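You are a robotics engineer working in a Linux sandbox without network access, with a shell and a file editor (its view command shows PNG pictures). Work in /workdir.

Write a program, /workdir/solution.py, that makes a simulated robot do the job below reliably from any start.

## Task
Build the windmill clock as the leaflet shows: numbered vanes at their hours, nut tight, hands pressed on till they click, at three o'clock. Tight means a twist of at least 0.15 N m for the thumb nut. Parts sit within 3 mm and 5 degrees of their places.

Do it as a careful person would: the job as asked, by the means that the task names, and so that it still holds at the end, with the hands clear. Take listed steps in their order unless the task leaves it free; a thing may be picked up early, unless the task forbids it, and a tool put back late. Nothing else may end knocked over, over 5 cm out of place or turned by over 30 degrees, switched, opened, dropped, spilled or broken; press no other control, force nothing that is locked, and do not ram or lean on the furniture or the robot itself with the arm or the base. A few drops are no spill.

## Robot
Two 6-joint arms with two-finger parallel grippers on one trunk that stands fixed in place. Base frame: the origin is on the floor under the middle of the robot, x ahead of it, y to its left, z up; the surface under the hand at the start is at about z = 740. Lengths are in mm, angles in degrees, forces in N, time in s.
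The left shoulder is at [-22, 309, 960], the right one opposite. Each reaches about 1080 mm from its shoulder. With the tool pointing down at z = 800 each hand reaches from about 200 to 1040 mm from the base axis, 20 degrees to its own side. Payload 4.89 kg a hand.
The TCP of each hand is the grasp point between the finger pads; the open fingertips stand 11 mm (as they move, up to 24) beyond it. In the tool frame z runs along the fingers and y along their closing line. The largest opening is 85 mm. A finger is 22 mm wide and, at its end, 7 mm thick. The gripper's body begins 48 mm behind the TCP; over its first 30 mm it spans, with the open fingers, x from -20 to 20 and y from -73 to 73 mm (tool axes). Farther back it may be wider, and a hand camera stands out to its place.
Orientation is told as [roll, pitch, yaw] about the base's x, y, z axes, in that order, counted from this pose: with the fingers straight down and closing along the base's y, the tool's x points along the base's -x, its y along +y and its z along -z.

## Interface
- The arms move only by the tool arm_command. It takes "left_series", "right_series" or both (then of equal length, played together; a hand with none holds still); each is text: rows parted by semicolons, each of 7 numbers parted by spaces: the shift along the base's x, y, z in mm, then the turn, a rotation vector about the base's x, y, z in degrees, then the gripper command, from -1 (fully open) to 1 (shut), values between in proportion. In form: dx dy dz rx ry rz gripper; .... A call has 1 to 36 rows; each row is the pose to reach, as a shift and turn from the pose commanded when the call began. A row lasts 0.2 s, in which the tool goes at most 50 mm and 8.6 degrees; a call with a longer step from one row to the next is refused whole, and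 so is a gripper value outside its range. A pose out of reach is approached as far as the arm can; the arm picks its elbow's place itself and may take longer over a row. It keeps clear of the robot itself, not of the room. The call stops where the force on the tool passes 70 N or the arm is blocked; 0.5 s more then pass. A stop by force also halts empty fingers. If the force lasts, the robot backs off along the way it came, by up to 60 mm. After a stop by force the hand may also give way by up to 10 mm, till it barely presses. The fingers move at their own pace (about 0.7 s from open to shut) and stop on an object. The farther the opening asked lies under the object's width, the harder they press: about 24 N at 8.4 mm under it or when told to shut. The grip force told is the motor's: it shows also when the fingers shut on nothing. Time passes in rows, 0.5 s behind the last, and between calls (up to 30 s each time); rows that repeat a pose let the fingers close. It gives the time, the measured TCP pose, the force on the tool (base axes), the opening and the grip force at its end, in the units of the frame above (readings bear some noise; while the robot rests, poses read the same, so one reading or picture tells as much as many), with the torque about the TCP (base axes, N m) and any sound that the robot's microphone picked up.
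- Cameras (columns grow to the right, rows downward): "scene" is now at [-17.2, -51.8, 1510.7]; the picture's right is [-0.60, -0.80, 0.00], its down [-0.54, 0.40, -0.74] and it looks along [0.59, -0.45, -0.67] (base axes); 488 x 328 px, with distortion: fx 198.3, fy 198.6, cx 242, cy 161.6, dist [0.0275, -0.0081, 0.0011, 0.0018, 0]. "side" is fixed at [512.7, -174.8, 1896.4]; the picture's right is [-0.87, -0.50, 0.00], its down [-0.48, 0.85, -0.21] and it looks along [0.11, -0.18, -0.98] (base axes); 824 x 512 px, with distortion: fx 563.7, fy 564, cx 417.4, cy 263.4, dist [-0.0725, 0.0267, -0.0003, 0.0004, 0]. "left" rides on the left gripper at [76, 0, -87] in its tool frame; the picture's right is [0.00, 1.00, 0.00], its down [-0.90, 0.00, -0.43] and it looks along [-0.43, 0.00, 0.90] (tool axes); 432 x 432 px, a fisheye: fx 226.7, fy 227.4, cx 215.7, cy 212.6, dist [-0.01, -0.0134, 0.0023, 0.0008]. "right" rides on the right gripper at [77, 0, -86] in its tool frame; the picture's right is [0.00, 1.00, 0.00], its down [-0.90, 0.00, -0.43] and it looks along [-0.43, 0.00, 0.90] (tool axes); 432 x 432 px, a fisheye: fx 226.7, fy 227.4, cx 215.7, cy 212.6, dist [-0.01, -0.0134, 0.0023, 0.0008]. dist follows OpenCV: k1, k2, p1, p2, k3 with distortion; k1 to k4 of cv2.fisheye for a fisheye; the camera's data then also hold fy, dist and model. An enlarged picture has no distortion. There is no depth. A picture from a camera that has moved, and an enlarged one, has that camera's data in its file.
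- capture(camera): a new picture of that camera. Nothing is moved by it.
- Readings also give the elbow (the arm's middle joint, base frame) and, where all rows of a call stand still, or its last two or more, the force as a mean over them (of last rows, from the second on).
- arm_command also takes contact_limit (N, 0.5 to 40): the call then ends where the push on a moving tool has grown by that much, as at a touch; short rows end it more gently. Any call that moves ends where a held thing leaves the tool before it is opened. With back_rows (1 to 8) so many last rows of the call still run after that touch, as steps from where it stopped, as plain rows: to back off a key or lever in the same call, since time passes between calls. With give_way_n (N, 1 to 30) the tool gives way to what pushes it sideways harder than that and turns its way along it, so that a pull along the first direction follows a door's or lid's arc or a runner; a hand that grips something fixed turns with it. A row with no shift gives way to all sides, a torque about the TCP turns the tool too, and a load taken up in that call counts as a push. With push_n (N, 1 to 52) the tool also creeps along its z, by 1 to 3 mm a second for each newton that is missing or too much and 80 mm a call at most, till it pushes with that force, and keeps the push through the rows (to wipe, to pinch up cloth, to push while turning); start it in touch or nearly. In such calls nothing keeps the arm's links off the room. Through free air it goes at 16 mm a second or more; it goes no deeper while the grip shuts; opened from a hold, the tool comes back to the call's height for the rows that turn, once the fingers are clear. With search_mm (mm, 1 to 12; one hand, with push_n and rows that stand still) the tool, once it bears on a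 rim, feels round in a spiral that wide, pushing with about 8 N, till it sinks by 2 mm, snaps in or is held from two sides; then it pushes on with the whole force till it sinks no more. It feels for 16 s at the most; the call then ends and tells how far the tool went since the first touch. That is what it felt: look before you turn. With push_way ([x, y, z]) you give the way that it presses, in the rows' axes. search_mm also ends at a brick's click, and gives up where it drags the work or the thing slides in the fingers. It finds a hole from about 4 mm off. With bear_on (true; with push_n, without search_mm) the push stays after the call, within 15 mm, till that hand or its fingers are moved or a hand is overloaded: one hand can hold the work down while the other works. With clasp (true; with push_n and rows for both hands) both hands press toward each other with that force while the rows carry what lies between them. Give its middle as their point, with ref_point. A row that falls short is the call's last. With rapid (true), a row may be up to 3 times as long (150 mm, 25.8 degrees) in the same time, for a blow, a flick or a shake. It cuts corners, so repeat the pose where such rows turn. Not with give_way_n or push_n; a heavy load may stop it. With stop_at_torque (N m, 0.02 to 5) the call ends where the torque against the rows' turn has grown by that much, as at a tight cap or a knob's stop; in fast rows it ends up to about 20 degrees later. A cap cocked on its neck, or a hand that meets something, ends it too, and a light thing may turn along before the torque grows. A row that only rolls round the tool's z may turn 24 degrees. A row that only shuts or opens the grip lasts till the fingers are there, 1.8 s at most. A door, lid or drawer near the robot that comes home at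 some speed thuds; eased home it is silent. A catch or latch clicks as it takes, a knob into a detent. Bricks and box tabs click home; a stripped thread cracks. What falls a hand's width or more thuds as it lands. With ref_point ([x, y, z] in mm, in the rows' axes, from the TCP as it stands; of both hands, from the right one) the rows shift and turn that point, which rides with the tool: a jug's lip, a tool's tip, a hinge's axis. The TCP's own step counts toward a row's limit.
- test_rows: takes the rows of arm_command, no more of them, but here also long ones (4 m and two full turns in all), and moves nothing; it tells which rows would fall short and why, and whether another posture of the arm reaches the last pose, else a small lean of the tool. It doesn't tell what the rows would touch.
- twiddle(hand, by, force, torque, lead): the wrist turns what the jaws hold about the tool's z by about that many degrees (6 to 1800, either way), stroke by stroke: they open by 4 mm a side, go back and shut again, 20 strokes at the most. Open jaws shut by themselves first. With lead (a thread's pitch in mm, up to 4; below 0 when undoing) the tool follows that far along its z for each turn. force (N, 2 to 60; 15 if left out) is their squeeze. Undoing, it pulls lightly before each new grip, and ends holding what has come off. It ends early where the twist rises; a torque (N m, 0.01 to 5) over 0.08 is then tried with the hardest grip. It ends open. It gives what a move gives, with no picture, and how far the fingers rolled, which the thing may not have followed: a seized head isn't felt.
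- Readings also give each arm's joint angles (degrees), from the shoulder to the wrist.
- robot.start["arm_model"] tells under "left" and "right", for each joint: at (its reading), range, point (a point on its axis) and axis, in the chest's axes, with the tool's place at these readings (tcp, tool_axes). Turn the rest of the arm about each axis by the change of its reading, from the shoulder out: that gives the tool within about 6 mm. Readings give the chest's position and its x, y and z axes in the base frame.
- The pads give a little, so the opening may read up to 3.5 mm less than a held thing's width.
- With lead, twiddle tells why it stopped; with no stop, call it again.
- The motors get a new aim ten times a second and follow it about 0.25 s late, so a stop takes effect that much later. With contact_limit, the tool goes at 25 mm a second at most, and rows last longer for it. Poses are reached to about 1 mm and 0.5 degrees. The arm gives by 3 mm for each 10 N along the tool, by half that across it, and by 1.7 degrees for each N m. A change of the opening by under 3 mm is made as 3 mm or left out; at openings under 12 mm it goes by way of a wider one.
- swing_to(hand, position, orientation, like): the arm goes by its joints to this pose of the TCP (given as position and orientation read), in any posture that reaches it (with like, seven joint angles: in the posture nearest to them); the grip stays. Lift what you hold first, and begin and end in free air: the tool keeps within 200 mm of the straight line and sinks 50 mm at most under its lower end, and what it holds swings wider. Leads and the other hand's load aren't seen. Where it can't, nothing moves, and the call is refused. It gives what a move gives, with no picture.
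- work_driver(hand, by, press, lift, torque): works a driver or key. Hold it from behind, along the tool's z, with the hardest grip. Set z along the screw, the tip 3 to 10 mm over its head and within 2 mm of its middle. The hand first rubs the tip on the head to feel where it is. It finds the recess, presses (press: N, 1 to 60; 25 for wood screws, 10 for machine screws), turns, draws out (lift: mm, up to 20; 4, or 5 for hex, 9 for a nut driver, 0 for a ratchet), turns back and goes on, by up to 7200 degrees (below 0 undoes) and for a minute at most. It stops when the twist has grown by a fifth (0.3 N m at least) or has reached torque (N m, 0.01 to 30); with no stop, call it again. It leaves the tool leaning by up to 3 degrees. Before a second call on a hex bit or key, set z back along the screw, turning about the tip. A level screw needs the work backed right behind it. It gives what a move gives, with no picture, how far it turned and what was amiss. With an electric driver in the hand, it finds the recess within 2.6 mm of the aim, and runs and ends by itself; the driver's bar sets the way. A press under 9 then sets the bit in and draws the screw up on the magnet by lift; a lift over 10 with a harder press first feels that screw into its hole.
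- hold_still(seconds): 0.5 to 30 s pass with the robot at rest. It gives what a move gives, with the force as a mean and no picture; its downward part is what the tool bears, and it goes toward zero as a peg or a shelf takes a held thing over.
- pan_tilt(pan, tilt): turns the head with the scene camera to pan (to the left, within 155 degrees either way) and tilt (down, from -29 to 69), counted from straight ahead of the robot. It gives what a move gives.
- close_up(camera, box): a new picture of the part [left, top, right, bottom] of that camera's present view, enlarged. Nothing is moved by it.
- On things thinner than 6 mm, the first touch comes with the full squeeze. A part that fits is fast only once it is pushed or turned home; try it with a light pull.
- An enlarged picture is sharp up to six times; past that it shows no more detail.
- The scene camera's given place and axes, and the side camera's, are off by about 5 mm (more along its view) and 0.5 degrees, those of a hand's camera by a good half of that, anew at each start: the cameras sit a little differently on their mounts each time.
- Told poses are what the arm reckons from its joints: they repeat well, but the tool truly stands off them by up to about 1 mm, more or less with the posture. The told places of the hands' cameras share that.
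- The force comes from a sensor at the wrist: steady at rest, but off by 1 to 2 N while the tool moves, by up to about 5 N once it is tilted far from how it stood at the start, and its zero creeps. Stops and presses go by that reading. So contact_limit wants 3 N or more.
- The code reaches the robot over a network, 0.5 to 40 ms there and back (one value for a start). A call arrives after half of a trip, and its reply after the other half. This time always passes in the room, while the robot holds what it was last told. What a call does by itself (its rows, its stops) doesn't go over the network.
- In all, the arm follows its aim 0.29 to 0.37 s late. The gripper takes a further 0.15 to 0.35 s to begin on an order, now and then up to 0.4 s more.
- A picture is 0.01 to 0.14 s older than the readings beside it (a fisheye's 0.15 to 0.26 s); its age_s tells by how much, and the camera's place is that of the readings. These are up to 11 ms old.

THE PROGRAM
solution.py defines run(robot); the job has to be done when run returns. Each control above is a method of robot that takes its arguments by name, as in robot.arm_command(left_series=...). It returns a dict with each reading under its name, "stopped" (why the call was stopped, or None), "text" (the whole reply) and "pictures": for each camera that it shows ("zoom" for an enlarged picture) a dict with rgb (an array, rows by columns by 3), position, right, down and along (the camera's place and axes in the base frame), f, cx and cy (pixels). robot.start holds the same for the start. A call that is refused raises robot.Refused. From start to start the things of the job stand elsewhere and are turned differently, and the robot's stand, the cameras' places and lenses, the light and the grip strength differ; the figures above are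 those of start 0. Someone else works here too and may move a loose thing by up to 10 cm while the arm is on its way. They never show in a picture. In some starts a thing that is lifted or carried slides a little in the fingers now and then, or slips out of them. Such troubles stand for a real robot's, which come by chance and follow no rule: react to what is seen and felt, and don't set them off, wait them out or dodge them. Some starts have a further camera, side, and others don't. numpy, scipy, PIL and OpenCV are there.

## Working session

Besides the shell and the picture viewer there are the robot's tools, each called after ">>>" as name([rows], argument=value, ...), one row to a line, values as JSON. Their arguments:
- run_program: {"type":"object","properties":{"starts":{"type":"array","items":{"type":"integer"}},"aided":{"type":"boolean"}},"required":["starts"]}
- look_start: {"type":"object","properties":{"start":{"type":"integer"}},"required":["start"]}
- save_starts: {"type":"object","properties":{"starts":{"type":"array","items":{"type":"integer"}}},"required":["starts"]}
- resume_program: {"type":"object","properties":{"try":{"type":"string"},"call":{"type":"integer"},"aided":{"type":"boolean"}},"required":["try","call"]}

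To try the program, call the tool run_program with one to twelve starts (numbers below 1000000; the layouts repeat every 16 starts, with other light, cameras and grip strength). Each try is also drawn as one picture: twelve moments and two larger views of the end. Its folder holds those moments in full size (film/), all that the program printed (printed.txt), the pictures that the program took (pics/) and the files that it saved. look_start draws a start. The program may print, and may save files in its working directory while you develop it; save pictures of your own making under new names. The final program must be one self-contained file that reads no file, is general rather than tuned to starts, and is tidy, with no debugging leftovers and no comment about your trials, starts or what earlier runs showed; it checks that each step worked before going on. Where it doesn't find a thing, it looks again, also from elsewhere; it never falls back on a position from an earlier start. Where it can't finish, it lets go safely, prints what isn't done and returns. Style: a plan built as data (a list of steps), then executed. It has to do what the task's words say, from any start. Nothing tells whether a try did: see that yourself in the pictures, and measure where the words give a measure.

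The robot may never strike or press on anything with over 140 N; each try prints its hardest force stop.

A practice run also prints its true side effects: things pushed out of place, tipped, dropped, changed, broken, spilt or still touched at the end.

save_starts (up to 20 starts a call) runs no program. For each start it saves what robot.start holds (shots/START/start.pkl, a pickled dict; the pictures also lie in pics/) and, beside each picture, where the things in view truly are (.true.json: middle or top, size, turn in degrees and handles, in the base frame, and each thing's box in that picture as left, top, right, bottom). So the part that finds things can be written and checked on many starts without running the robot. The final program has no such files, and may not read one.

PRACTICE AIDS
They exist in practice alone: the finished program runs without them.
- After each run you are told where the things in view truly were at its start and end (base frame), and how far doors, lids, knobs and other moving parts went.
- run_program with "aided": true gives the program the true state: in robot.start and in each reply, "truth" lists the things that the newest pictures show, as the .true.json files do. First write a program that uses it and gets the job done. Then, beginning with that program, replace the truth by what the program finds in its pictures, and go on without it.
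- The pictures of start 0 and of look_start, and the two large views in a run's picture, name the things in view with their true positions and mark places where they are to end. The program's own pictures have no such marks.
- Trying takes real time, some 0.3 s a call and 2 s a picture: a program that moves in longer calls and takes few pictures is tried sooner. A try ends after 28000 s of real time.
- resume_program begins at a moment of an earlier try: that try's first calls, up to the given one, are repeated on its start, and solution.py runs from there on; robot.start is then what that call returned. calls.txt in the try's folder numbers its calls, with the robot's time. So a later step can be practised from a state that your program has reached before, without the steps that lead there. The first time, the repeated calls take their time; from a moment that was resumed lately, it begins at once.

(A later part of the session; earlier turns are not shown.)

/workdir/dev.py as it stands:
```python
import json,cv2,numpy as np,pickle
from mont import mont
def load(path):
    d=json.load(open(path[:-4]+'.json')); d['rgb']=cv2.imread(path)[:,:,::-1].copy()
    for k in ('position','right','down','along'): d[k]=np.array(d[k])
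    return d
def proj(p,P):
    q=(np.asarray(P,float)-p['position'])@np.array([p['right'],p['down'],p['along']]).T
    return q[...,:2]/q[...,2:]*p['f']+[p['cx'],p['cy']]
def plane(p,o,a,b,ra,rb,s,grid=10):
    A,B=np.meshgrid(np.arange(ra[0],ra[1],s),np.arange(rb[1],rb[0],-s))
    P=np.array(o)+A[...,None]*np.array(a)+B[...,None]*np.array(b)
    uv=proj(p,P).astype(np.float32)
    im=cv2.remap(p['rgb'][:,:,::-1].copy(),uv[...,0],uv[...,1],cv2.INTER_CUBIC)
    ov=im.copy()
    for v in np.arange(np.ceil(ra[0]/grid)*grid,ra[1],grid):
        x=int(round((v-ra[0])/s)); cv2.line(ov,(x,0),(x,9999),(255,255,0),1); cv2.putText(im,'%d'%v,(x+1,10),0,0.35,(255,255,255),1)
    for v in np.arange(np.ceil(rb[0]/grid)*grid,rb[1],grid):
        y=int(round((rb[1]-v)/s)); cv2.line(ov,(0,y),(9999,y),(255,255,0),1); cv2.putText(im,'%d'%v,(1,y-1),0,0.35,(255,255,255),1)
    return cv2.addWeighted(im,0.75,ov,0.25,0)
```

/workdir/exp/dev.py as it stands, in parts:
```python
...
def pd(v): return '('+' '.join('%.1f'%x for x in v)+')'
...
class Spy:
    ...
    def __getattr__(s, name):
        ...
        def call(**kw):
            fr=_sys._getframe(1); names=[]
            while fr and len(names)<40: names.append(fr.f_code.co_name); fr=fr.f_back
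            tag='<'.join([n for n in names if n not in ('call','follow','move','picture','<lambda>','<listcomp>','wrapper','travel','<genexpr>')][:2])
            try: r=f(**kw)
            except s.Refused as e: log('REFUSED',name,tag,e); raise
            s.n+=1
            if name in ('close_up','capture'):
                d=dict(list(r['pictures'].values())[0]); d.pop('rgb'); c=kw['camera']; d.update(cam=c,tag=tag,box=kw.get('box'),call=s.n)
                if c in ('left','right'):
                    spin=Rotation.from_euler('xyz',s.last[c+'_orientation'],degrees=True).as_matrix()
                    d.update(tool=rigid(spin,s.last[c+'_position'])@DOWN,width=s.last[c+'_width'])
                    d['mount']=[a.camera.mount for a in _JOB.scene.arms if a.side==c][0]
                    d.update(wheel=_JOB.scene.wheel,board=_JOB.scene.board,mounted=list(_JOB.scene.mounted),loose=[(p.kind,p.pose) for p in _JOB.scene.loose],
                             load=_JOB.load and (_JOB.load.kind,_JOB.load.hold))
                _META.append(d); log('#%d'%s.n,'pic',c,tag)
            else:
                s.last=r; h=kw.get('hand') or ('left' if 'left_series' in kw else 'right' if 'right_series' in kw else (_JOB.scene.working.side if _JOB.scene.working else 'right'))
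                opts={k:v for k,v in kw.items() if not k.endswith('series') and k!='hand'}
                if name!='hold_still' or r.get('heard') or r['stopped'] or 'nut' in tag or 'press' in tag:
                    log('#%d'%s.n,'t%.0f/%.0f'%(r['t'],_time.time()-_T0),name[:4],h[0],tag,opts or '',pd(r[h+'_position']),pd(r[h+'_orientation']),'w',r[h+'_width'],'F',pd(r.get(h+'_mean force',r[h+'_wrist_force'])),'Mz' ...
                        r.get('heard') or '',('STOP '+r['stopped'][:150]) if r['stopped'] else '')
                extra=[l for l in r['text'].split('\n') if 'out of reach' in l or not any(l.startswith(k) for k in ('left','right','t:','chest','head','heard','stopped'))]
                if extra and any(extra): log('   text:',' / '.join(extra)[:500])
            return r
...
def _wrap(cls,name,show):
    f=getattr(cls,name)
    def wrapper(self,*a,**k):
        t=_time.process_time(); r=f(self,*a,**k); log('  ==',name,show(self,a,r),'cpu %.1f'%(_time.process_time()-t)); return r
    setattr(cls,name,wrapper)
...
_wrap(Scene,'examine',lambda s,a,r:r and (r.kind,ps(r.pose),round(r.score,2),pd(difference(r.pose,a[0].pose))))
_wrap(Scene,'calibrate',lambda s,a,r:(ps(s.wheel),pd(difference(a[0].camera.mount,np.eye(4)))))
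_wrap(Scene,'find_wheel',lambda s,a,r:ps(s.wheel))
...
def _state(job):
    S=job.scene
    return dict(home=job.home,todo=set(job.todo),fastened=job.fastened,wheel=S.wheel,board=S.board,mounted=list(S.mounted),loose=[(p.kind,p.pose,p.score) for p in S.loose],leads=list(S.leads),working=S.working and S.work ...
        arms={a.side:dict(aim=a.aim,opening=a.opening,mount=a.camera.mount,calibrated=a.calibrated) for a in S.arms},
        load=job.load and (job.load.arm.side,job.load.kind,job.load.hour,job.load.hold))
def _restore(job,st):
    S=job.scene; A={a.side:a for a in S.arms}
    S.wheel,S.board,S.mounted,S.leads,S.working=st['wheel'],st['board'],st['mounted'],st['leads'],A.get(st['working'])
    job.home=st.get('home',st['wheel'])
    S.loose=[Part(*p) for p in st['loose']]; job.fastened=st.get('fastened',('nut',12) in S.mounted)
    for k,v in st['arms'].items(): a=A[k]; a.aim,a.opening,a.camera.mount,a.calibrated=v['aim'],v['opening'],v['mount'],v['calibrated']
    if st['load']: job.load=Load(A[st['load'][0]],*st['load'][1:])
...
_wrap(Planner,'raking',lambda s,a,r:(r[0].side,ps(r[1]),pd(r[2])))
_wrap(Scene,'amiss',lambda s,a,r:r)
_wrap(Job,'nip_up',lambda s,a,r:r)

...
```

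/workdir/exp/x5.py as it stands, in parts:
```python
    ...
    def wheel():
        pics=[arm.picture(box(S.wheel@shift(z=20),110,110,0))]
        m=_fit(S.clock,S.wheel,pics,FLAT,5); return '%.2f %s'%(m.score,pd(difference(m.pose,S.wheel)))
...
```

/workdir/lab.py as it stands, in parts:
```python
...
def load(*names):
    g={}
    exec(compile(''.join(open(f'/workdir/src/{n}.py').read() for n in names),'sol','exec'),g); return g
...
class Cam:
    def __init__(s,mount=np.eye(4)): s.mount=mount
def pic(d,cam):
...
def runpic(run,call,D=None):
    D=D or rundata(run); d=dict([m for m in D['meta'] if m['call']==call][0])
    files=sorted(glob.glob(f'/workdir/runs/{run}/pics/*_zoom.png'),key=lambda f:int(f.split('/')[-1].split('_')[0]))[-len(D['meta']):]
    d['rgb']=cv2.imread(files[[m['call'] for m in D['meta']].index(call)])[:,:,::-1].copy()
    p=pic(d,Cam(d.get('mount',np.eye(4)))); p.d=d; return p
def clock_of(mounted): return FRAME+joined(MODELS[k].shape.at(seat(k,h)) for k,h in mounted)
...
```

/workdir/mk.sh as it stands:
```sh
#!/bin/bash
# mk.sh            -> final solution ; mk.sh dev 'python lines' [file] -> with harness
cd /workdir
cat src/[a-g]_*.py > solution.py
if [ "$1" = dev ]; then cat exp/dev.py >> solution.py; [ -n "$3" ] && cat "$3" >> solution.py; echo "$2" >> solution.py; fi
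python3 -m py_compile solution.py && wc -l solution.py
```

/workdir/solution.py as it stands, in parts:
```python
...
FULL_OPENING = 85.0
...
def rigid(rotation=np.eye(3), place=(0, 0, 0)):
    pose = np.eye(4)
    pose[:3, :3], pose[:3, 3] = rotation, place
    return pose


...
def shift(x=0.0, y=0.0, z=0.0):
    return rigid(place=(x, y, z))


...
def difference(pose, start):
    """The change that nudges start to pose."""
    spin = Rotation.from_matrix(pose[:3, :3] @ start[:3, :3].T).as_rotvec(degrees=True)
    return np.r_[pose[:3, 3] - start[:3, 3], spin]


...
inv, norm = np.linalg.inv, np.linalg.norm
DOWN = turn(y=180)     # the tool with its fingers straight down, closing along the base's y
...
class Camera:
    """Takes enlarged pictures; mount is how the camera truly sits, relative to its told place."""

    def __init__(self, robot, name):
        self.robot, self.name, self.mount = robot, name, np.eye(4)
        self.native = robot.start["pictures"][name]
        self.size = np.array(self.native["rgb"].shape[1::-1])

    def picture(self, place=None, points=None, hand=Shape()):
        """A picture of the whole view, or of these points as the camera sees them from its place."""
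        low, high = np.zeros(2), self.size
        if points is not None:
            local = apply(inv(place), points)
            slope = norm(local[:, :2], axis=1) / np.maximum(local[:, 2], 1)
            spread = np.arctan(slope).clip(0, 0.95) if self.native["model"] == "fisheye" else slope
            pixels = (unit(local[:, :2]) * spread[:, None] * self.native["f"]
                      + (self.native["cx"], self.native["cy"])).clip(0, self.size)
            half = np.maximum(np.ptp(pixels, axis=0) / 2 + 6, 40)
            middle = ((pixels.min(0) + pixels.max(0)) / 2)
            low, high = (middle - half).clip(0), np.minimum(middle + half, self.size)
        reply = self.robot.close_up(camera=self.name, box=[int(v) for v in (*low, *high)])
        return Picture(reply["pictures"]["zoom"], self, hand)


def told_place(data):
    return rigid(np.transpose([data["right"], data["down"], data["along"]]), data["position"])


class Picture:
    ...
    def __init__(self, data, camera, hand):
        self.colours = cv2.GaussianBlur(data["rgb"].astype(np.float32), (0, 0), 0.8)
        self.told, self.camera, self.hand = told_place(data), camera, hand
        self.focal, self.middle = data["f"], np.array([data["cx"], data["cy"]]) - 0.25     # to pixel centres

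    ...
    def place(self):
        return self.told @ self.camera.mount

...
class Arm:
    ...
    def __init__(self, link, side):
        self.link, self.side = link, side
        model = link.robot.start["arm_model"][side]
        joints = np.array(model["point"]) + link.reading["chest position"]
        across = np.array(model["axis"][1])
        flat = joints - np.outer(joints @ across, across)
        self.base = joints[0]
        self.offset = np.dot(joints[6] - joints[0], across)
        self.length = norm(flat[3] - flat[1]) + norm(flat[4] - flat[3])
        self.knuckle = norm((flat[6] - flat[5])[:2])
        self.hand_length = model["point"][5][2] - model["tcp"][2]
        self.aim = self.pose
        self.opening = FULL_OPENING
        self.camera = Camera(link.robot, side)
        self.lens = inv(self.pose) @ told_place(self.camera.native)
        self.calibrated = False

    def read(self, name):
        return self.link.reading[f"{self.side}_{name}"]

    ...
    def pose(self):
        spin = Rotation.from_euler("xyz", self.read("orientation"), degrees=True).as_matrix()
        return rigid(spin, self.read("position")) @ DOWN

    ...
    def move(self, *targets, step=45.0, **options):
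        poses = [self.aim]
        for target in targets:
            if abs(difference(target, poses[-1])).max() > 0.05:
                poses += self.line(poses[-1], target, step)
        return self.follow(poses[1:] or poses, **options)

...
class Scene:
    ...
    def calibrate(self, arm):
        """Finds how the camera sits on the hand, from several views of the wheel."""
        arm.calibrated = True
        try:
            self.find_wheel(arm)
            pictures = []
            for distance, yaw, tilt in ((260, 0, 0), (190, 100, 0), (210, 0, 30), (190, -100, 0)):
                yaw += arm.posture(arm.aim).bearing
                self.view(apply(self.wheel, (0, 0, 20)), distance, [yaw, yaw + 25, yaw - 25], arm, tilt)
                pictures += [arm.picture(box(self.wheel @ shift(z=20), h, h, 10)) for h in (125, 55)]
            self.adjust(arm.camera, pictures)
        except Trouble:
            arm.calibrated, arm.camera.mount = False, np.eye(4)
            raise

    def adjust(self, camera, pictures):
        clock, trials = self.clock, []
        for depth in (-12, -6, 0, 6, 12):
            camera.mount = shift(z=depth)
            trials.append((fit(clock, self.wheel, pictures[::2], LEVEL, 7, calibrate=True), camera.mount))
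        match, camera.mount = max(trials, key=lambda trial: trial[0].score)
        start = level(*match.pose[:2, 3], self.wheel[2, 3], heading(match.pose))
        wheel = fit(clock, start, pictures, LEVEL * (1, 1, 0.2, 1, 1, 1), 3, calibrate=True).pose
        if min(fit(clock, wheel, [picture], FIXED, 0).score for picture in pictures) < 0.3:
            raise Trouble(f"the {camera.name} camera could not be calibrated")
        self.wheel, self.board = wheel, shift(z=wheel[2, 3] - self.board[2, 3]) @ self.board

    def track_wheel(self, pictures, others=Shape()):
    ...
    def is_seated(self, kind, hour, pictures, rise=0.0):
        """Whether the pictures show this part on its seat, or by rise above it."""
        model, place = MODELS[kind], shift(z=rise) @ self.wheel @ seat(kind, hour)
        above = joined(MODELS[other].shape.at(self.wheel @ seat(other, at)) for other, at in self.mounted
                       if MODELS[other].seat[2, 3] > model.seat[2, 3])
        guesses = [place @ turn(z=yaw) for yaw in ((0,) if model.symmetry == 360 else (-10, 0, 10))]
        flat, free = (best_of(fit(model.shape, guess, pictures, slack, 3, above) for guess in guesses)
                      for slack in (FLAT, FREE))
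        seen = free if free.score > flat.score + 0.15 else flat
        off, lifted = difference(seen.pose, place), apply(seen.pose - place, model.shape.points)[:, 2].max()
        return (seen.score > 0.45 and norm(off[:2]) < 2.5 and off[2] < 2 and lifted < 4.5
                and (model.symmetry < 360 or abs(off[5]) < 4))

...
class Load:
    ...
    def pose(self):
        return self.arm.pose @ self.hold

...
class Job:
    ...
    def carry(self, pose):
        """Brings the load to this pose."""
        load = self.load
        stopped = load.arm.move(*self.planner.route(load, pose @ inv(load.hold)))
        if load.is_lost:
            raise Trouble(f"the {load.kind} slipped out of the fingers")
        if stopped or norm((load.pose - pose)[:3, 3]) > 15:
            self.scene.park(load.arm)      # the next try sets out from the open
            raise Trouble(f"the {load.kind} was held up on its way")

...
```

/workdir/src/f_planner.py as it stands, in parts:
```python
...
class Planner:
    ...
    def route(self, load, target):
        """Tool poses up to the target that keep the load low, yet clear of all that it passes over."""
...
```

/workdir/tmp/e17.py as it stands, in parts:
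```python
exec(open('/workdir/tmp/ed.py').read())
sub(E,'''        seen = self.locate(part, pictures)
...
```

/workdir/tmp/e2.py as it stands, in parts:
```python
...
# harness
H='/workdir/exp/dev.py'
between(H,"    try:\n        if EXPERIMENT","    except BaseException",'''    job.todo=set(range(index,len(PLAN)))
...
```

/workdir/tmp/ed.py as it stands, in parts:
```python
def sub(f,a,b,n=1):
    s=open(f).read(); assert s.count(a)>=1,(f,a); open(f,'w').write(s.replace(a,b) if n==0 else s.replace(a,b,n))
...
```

```bash
cd /workdir; cat > tmp/e18.py <<'E'
exec(open('/workdir/tmp/ed.py').read())
sub(C,'''    """Takes enlarged pictures; mount is how the camera truly sits, relative to its told place."""

    def __init__(self, robot, name):
        self.robot, self.name, self.mount = robot, name, np.eye(4)
''','''    """Takes enlarged pictures.

    mount is how the camera truly sits, relative to its told place; datum corrects the heights told by its arm.
    """

    def __init__(self, robot, name):
        self.robot, self.name, self.mount, self.datum = robot, name, np.eye(4), np.eye(4)
''')
sub(C,'self.told, self.camera, self.hand = told_place(data), camera, hand','self.told, self.camera, self.hand = camera.datum @ told_place(data), camera, hand')
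sub(D,'''        self.aim = self.pose
        self.opening = FULL_OPENING
        self.camera = Camera(link.robot, side)
''','''        self.camera = Camera(link.robot, side)
        self.aim = self.pose
        self.opening = FULL_OPENING
''')
sub(D,'return rigid(spin, self.read("position")) @ DOWN','return self.camera.datum @ rigid(spin, self.read("position")) @ DOWN')
sub(E,'''        """Finds how the camera sits on the hand, from several views of the wheel."""''','''        """Finds how the camera sits on the hand, from several views of the wheel.

        The arm's heights count from the wheel from then on, so that both arms agree on them.
        """''')
sub(E,'''            self.adjust(arm.camera, pictures)
        except Trouble:
            arm.calibrated, arm.camera.mount = False, np.eye(4)
            raise

    def adjust(self, camera, pictures):
''','''            wheel = self.adjust(arm.camera, pictures)
        except Trouble:
            arm.calibrated, arm.camera.mount = False, np.eye(4)
            raise
        datum = arm.camera.datum = shift(z=self.wheel[2, 3] - wheel[2, 3])
        self.wheel, arm.aim = datum @ wheel, datum @ arm.aim

    def adjust(self, camera, pictures):
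        """Fits the camera's mount and the wheel's pose together. Returns that pose."""
''')
sub(E,'''        self.wheel, self.board = wheel, shift(z=wheel[2, 3] - self.board[2, 3]) @ self.board
''','''        return wheel
''')
sub(E,'off[2] < 2 and lifted < 4.5','off[2] < 3 and lifted < 5')
sub(G,'''        stopped = load.arm.move(*self.planner.route(load, pose @ inv(load.hold)))
''','''        stopped = load.arm.move(*self.planner.route(load, pose @ inv(load.hold)))
        if stopped:
            self.link.call("hold_still", seconds=1)      # fingers that have lost their load go on shutting
''')
# harness and lab
sub('/workdir/exp/dev.py',"d.update(tool=rigid(spin,s.last[c+'_position'])@DOWN,width=s.last[c+'_width'])","d['datum']=[a.camera.datum for a in _JOB.scene.arms if a.side==c][0]\n                    d.update(tool=d['datum']@rigid(spin,s.last[c+'_position'])@DOWN,width=s.last[c+'_width'])")
sub('/workdir/exp/dev.py',"mount=a.camera.mount,calibrated=a.calibrated)","mount=a.camera.mount,datum=a.camera.datum,calibrated=a.calibrated)")
sub('/workdir/exp/dev.py',"v['mount'],v['calibrated']","v['mount'],v['calibrated']; a.camera.datum=v.get('datum',np.eye(4))")
sub('/workdir/exp/dev.py',"pd(difference(a[0].camera.mount,np.eye(4)))))","pd(difference(a[0].camera.mount,np.eye(4))),a[0].side,'datum %.1f'%a[0].camera.datum[2,3]))")
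sub('/workdir/exp/dev.py',"_wrap(Scene,'amiss',lambda s,a,r:r)","_wrap(Scene,'amiss',lambda s,a,r:r)\n_wrap(Scene,'is_seated',lambda s,a,r:(a[:2],r))")
sub('/workdir/lab.py',"def __init__(s,mount=np.eye(4)): s.mount=mount","def __init__(s,mount=np.eye(4),datum=np.eye(4)): s.mount=mount; s.datum=datum")
sub('/workdir/lab.py',"Cam(d.get('mount',np.eye(4)))","Cam(d.get('mount',np.eye(4)),d.get('datum',np.eye(4)))")
E
cat tmp/ed.py; python3 tmp/e18.py && ./mk.sh && awk 'length>120' solution.py; python3 -m pyflakes solution.py 2>&1 | head; cat src/f_planner.py
```

```text
def sub(f,a,b,n=1):
    s=open(f).read(); assert s.count(a)>=1,(f,a); open(f,'w').write(s.replace(a,b) if n==0 else s.replace(a,b,n))
def between(f,a,b,new):
    s=open(f).read(); i=s.index(a); j=s.index(b,i); open(f,'w').write(s[:i]+new+s[j:])
A,B,C,D,E,F,G=['/workdir/src/'+n+'.py' for n in ('a_head','b_shapes','c_vision','d_arm','e_scene','f_planner','g_job')]
1827 solution.py
python3.13: No module named pyflakes


# ---------------------------------------------------------------- how to hold and where to put

RELEASE = 9            # the fingers open by this much to let a part go


def rake_slant(facing, pitch):
    """A cost and a pose for shut fingers that push along x: they ride up on what they overhang."""
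    overhang = abs(pitch * np.cos(np.radians(facing)))
    tips = level(-0.2 * overhang, 0, 0, facing) @ tilted_tool(0, pitch)
    return 1.5 * overhang + 5 * bool(facing % 90), tips @ shift(11 * np.sign(pitch), 0, -fingertip(0))


RAKES = [rake_slant(facing, pitch) for facing in range(0, 360, 15) for pitch in range(-48, 49, 6)]


def cheapest(costs, allowed):
    """The index of the least finite cost that is allowed, or None."""
    for flat in np.argsort(costs, axis=None)[:np.isfinite(costs).sum()]:
        index = np.unravel_index(flat, costs.shape)
        if allowed(*index):
            return index
    return None


class Planner:
    """Chooses parts, arms and grasps, places to set a part down, and the way there."""

    RELAY = 70.0       # the cost of setting a part down on its way and taking it anew
    LIFT = 35.0

    def __init__(self, scene):
        self.scene = scene
        self.failures = []     # tool poses at which a grasp went wrong
        self.slips = 0         # how often in a row a load was lost: slanting grasps are shunned the more

    def obstacles(self, but=()):
        scene = self.scene
        frame = apply(scene.wheel, np.vstack([FRAME.surface, (0, 0, SPINDLE_TOP)]))
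        return np.vstack([frame] + [part.surface for part in scene.seated + scene.loose if part not in but])

    def efforts(self, tools, lift):
        """What the tool poses cost each arm; infinite if they, or the poses lift higher, are out of reach."""
        return np.array([np.where(arm.reaches(shift(z=lift) @ tools), self.scene.strain(arm, tools), np.inf)
                         for arm in self.scene.arms]) + 0.2 * lean(tools)

    def penalties(self, tools):
        """A cost for poses much like those that have been tried in vain."""
        return sum(12 * (norm((tools - failed)[..., :3, :] * (40, 40, 40, 1), axis=(-2, -1)) < 14)
                   for failed in self.failures)

    def is_clear(self, tool, widths, obstacles):
        """Whether the hand keeps off the obstacles and the ground at these openings."""
        obstacles = np.vstack([obstacles, apply(shift(z=-1.3) @ self.scene.board, BOARD.points)])
        near = apply(inv(tool), obstacles[norm(obstacles - tool[:3, 3], axis=1) < 170])
        return (CAMERA_HOUSING.clearance(near) > 8
                and self.scene.heights(apply(tool, CAMERA_HOUSING.points), 10).min() > 15
                and all(self.scene.heights(apply(tool, gripper(width).points), 1.5).min() > -0.3
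                        and gripper(width).clearance(near) > 1.0 for width in widths))

    def seats(self, kind, hour):
        """The poses in which the part is at its place."""
        return np.array([self.scene.wheel @ seat(kind, hour) @ turn(z=yaw)
                         for yaw in range(0, 360, MODELS[kind].symmetry)])

    def seating(self, kind, hour, tools):
        """The tool poses at the seats for these tools in the part's frame, and their costs by arm."""
        poses = self.seats(kind, hour)[:, None] @ tools
        costs = self.efforts(poses, MODELS[kind].rise)
        return poses, np.where(lean(poses) <= MODELS[kind].most_lean, costs, np.inf)

    def choose(self, kind, hour):
        """The part, arm and grasp that are best for this place, and whether they do without a relay."""
        scene, model = self.scene, MODELS[kind]
        parts = [part for part in scene.loose if part.kind == kind]
        parts = [part for part in parts if scene.on_wheel(part)] or parts
        picks = np.array([part.pose for part in parts])[:, None] @ model.tools
        puts, put_costs = self.seating(kind, hour, model.tools)
        costs = self.efforts(picks, self.LIFT) + model.costs + self.slips * lean(model.tools)
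        costs += np.array([6 * (arm is not scene.working) for arm in scene.arms])[:, None, None]
        costs += np.array([0.02 * norm(part.middle - puts[0, 0, :3, 3]) + 100 * (part.score < 0.65)
                           for part in parts])[:, None]
        costs += self.penalties(picks)
        costs = costs[:, :, None] + np.insert(put_costs, len(puts), self.RELAY, axis=1)[:, None]
        obstacles = [self.obstacles(but=[part]) for part in parts]

        @functools.lru_cache(None)
        def can_pick(p, g):
            return self.is_clear(picks[p, g], (model.grasps[g].width, model.grasps[g].opening), obstacles[p])

        def allowed(_, p, s, g):
            width = model.grasps[g].width
            return can_pick(p, g) and (s == len(puts) or self.is_clear(puts[s, g], [width + RELEASE], obstacles[p]))

        choice = cheapest(costs, allowed)
        if choice is None:
            return parts[0], None, None, False
        a, p, s, g = choice
        return parts[p], scene.arms[a], model.grasps[g], s < len(puts)

    def prospect(self, part, push):
        """What it costs to push a part this far: it should end in the open, near an arm and well on the board.

        It has to miss the wheel and, if it lies off the board, the board's edge, at which it would jam.
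        """
        scene, obstacles, bounds = self.scene, self.obstacles(but=[part]), -20
        if part.middle[2] < scene.board[2, 3] - 2.5:
            obstacles, bounds = np.vstack([obstacles, apply(scene.board, BOARD.surface)]), (-20, 55)
        path = part.surface + np.multiply.outer((0, 0.33, 0.67, 1), push)[:, None]
        radii, places = scene.from_spindle(path), np.array([part.middle, part.middle + push])
        before, after = abs(apply(inv(scene.board), places)[:, :2]) - BOARD_SIZE / 2
        far = (np.min([norm((places - arm.base)[:, :2], axis=1) for arm in scene.arms], axis=0) - 850).clip(0)
        if (radii.min() < min(radii[0] - 1, (RIM_RADIUS if scene.on_wheel(part) else DIAL_RADIUS) + 10)
                or (after > np.maximum(before + 3, bounds)).any() or before.max() > max(after.max() + 3, 0)
                or far[1] > max(far[0] + 5, 60)):
            return np.inf
        room = KDTree(obstacles[:, :2]).query(path[1:, :, :2], distance_upper_bound=20)[0].clip(0, 20)
        return ((20 - room).mean(1) @ (5, 5, 15) + norm((after + 100).clip(0)) + far[1]
                + 2 * max(DIAL_RADIUS + 10 - radii[-1], 0))

    def stands_behind(self, part, way):
        """Poses for shut fingers that are to push the part this way, at its middle or at an end, and their costs."""
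        tall = part.model.shape.points[part.model.shape.points[:, 2] > 4]
        for x, cost in ((tall[:, 0].mean(), 0), (0.8 * tall[:, 0].min(), 30), (0.8 * tall[:, 0].max(), 30)):
            frame = level(*apply(part.pose, (x, 0, 0))[:2], 0, way)
            outline = apply(inv(frame) @ part.pose, tall)
            rear, _, top = min(outline[abs(outline[:, 1]) < 12], key=lambda point: point[0])
            for extra, slant in RAKES:
                tool = frame @ shift(rear - 17) @ slant
                tips = apply(tool, gripper(0).points)
                rise = 1.5 + max(-self.scene.heights(tips, 2).min(), part.points[:, 2].min() - tips[:, 2].min())
                if tips[:, 2].min() + rise < top - 3:
                    yield shift(z=rise) @ tool, cost + extra

    def raking(self, part):
        """An arm, a pose for its shut fingers behind the part, and a stroke that pushes it to a better place."""
        scene, options = self.scene, []
        for way in heading(scene.board) + np.arange(0, 360, 15):
            along = turn(z=way)[:3, 0]
            prospects = {length: self.prospect(part, (length - 8) * along) for length in (125, 70, 35)}
            if min(prospects.values()) < np.inf:
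                options += [(tool, length * along, cost + prospect) for tool, cost in self.stands_behind(part, way)
                            for length, prospect in prospects.items()]
        if not options:
            raise Trouble(f"the {part.kind} cannot be pushed anywhere")
        tools, strokes, costs = map(np.array, zip(*options))
        ends = np.array([shift(*stroke) @ tool for tool, stroke in zip(tools, strokes)])
        costs = costs + self.efforts(tools, self.LIFT) + self.efforts(ends, self.LIFT) + self.penalties(tools)
        obstacles = self.obstacles()
        fixed = np.vstack([self.obstacles(but=scene.loose), apply(scene.board, BOARD.points)])

        def free_share(k):
            """How much of a stroke the fingers make before they would meet the clock or the board's edge."""
            ahead = (shift(*strokes[k] * count / 16) @ tools[k] for count in range(1, 17))
            clear = (gripper(0).clearance(apply(inv(tool), fixed)) > 0.5 for tool in ahead)
            return sum(itertools.takewhile(bool, clear)) / 16

        choice = cheapest(costs, lambda _, k: self.is_clear(tools[k], [0], obstacles) and free_share(k) > 0.5)
        if choice is None:
            raise Trouble(f"the {part.kind} lies out of reach")
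        a, k = choice
        return scene.arms[a], tools[k], free_share(k) * strokes[k]

    def way_out(self, part):
        """The shift that draws a part out from under the vanes' ends, which it would lift off."""
        wheel = self.scene.wheel
        nearest = min((part.points - wheel[:3, 3])[:, :2], key=norm)
        covered = self.scene.clock.at(wheel).hides(around(part.points, 4), part.middle + (0, 0, 1e4)).any()
        return unit(nearest) * (DIAL_RADIUS + 8 - norm(nearest)) * (covered and norm(nearest) > RIM_RADIUS - 2)

    def working_place(self):
        """Where the frame is to stand, well on the board, so that a nearly upright hand reaches every seat."""
        scene, firm = self.scene, VANE_MODEL.tools[VANE_MODEL.costs < 3]
        tools = np.array([shift(z=VANE_MODEL.rise) @ seat("plain", hour) @ firm for hour in range(1, 12)])
        place, nearer = scene.wheel, shift(*unit(scene.wheel[:3, 3] * (-1, -1, 0)) * 4)
        while (not np.any([arm.reaches(place @ tools, 22) for arm in scene.arms], axis=(0, 2)).all()
               and scene.heights(place[:3, 3], -85) < BOARD_THICKNESS / 2):
            place = nearer @ place
        return place

    def handle(self, place):
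        """An arm and a grasp to slide the frame to this place: on the rim's near side, or on a vane's end there."""
        scene, obstacles = self.scene, self.obstacles()
        options = [Grasp(0, turn(z=angle) @ level(109.7, 0, 6 + fingertip(16), yaw) @ DOWN, 16, 34)
                   for angle in range(0, 360, 15) for yaw in (90, -90)]
        options += [grasp._replace(tool=seat(kind, hour) @ grasp.tool) for kind, hour in scene.mounted
                    if MODELS[kind] is VANE_MODEL for grasp in vane_grasps(42) if lean(grasp.tool) < 1]
        tools = np.array([grasp.tool for grasp in options])
        costs = self.efforts(scene.wheel @ tools, self.LIFT) + self.efforts(place @ tools, self.LIFT)
        costs += [grasp.cost + 0.5 * norm((place @ grasp.tool)[:2, 3]) for grasp in options]
        costs += np.array([3 * (arm is not scene.working) for arm in scene.arms])[:, None]
        choice = cheapest(costs, lambda _, k: self.is_clear(scene.wheel @ tools[k], [options[k].opening], obstacles))
        if choice is None:
            raise Trouble("the frame cannot be grasped")
        return scene.arms[choice[0]], options[choice[1]]

    def best_seat(self, load):
        """The seat that the arm comes to most easily with its load."""
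        _, costs = self.seating(load.kind, load.hour, inv(load.hold)[None])
        seats = self.seats(load.kind, load.hour)
        turns = [abs(wrapped(heading(each) - heading(load.pose))) for each in seats]
        return seats[np.argmin(costs[self.scene.arms.index(load.arm), :, 0].clip(0, 1e3) + 0.02 * np.array(turns))]

    def onward(self, kind, hour, spots):
        """What it costs at best to take a part from each of these spots to its seat."""
        model, obstacles = MODELS[kind], self.obstacles()
        puts, costs = self.seating(kind, hour, model.tools)
        best = np.full(len(spots), 2 * self.RELAY)
        for a, by_seat in enumerate(costs + model.costs):
            seats, least = by_seat.argmin(0), by_seat.min(0)
            usable = (g for g in np.argsort(least) if least[g] < self.RELAY
                      and self.is_clear(puts[seats[g], g], [model.grasps[g].width + RELEASE], obstacles))
            for g in itertools.islice(usable, 12):
                best = np.minimum(best, least[g] + self.efforts(spots @ model.tools[g], self.LIFT)[a])
        return best

    def free_spot(self, load):
        """A free place on the board where the load can be set down, and taken anew for its seat."""
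        scene, model, tool = self.scene, MODELS[load.kind], load.stance @ inv(load.hold)
        middle = Part(load.kind, np.eye(4)).middle * (1, 1, 0)
        spots = np.array([level(x, y, 0, yaw) @ shift(*-middle) for x in range(-140, 141, 20)
                          for y in range(-420, 421, 20) for yaw in range(0, 360, 30)])
        outlines = model.shape.points[::4] @ spots[:, :2, :3].transpose(0, 2, 1) + spots[:, None, :2, 3]
        costs = self.efforts(scene.board @ spots @ tool, self.LIFT)[scene.arms.index(load.arm)]
        usable = np.isfinite(costs) & (abs(outlines) < BOARD_SIZE / 2 - 8).all(axis=(1, 2))
        width, obstacles = round(load.arm.width), self.obstacles()
        tree = KDTree(apply(inv(scene.board), obstacles)[:, :2])
        room = tree.query(outlines[usable], distance_upper_bound=30)[0].min(1).clip(0, 30)
        on_wheel = norm(outlines[usable] - (inv(scene.board) @ scene.wheel)[:2, 3], axis=-1).min(1) < DIAL_RADIUS + 12
        costs = costs[usable] + 2 * (30 - room) + 150 * on_wheel
        spots, costs = scene.board @ spots[usable][room > 8], costs[room > 8]
        costs += sum(0.02 * norm(spots[:, :3, 3] - pose[:3, 3], axis=1) for pose in (load.pose, scene.wheel))
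        choice = cheapest(costs + self.onward(load.kind, load.hour, spots),
                          lambda k: self.is_clear(spots[k] @ tool, [width + RELEASE], obstacles))
        if choice is None:
            raise Trouble(f"there is no room to set the {load.kind} down")
        return spots[choice]

    def route(self, load, target):
        """Tool poses up to the target that keep the load low, yet clear of all that it passes over."""
        arm, obstacles = load.arm, self.obstacles()
        tree = KDTree(obstacles[:, :2])
        moving = np.vstack([apply(load.hold, MODELS[load.kind].shape.points[::2]),
                            gripper(round(arm.width)).points[::2], CAMERA_HOUSING.points])
        line, lifts = arm.way(arm.aim, target, 25), []
        for pose in line:
            points = apply(pose, moving)
            floors = [obstacles[near, 2].max(initial=self.scene.board[2, 3] + 10)
                      for near in tree.query_ball_point(points[:, :2], 26)]
            lifts.append(pose[2, 3] + max((np.array(floors) + 9 - points[:, 2]).max(), 0))
        heights = [max(lifts[max(k - 1, 0):k + 2]) for k in range(len(line))]
        return [arm.within_reach(shift(z=z - pose[2, 3]) @ pose) for pose, z in zip(line, heights)] + [target]
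```

```bash
cd /workdir; ./mk.sh dev ''
```

```text
1941 solution.py
```

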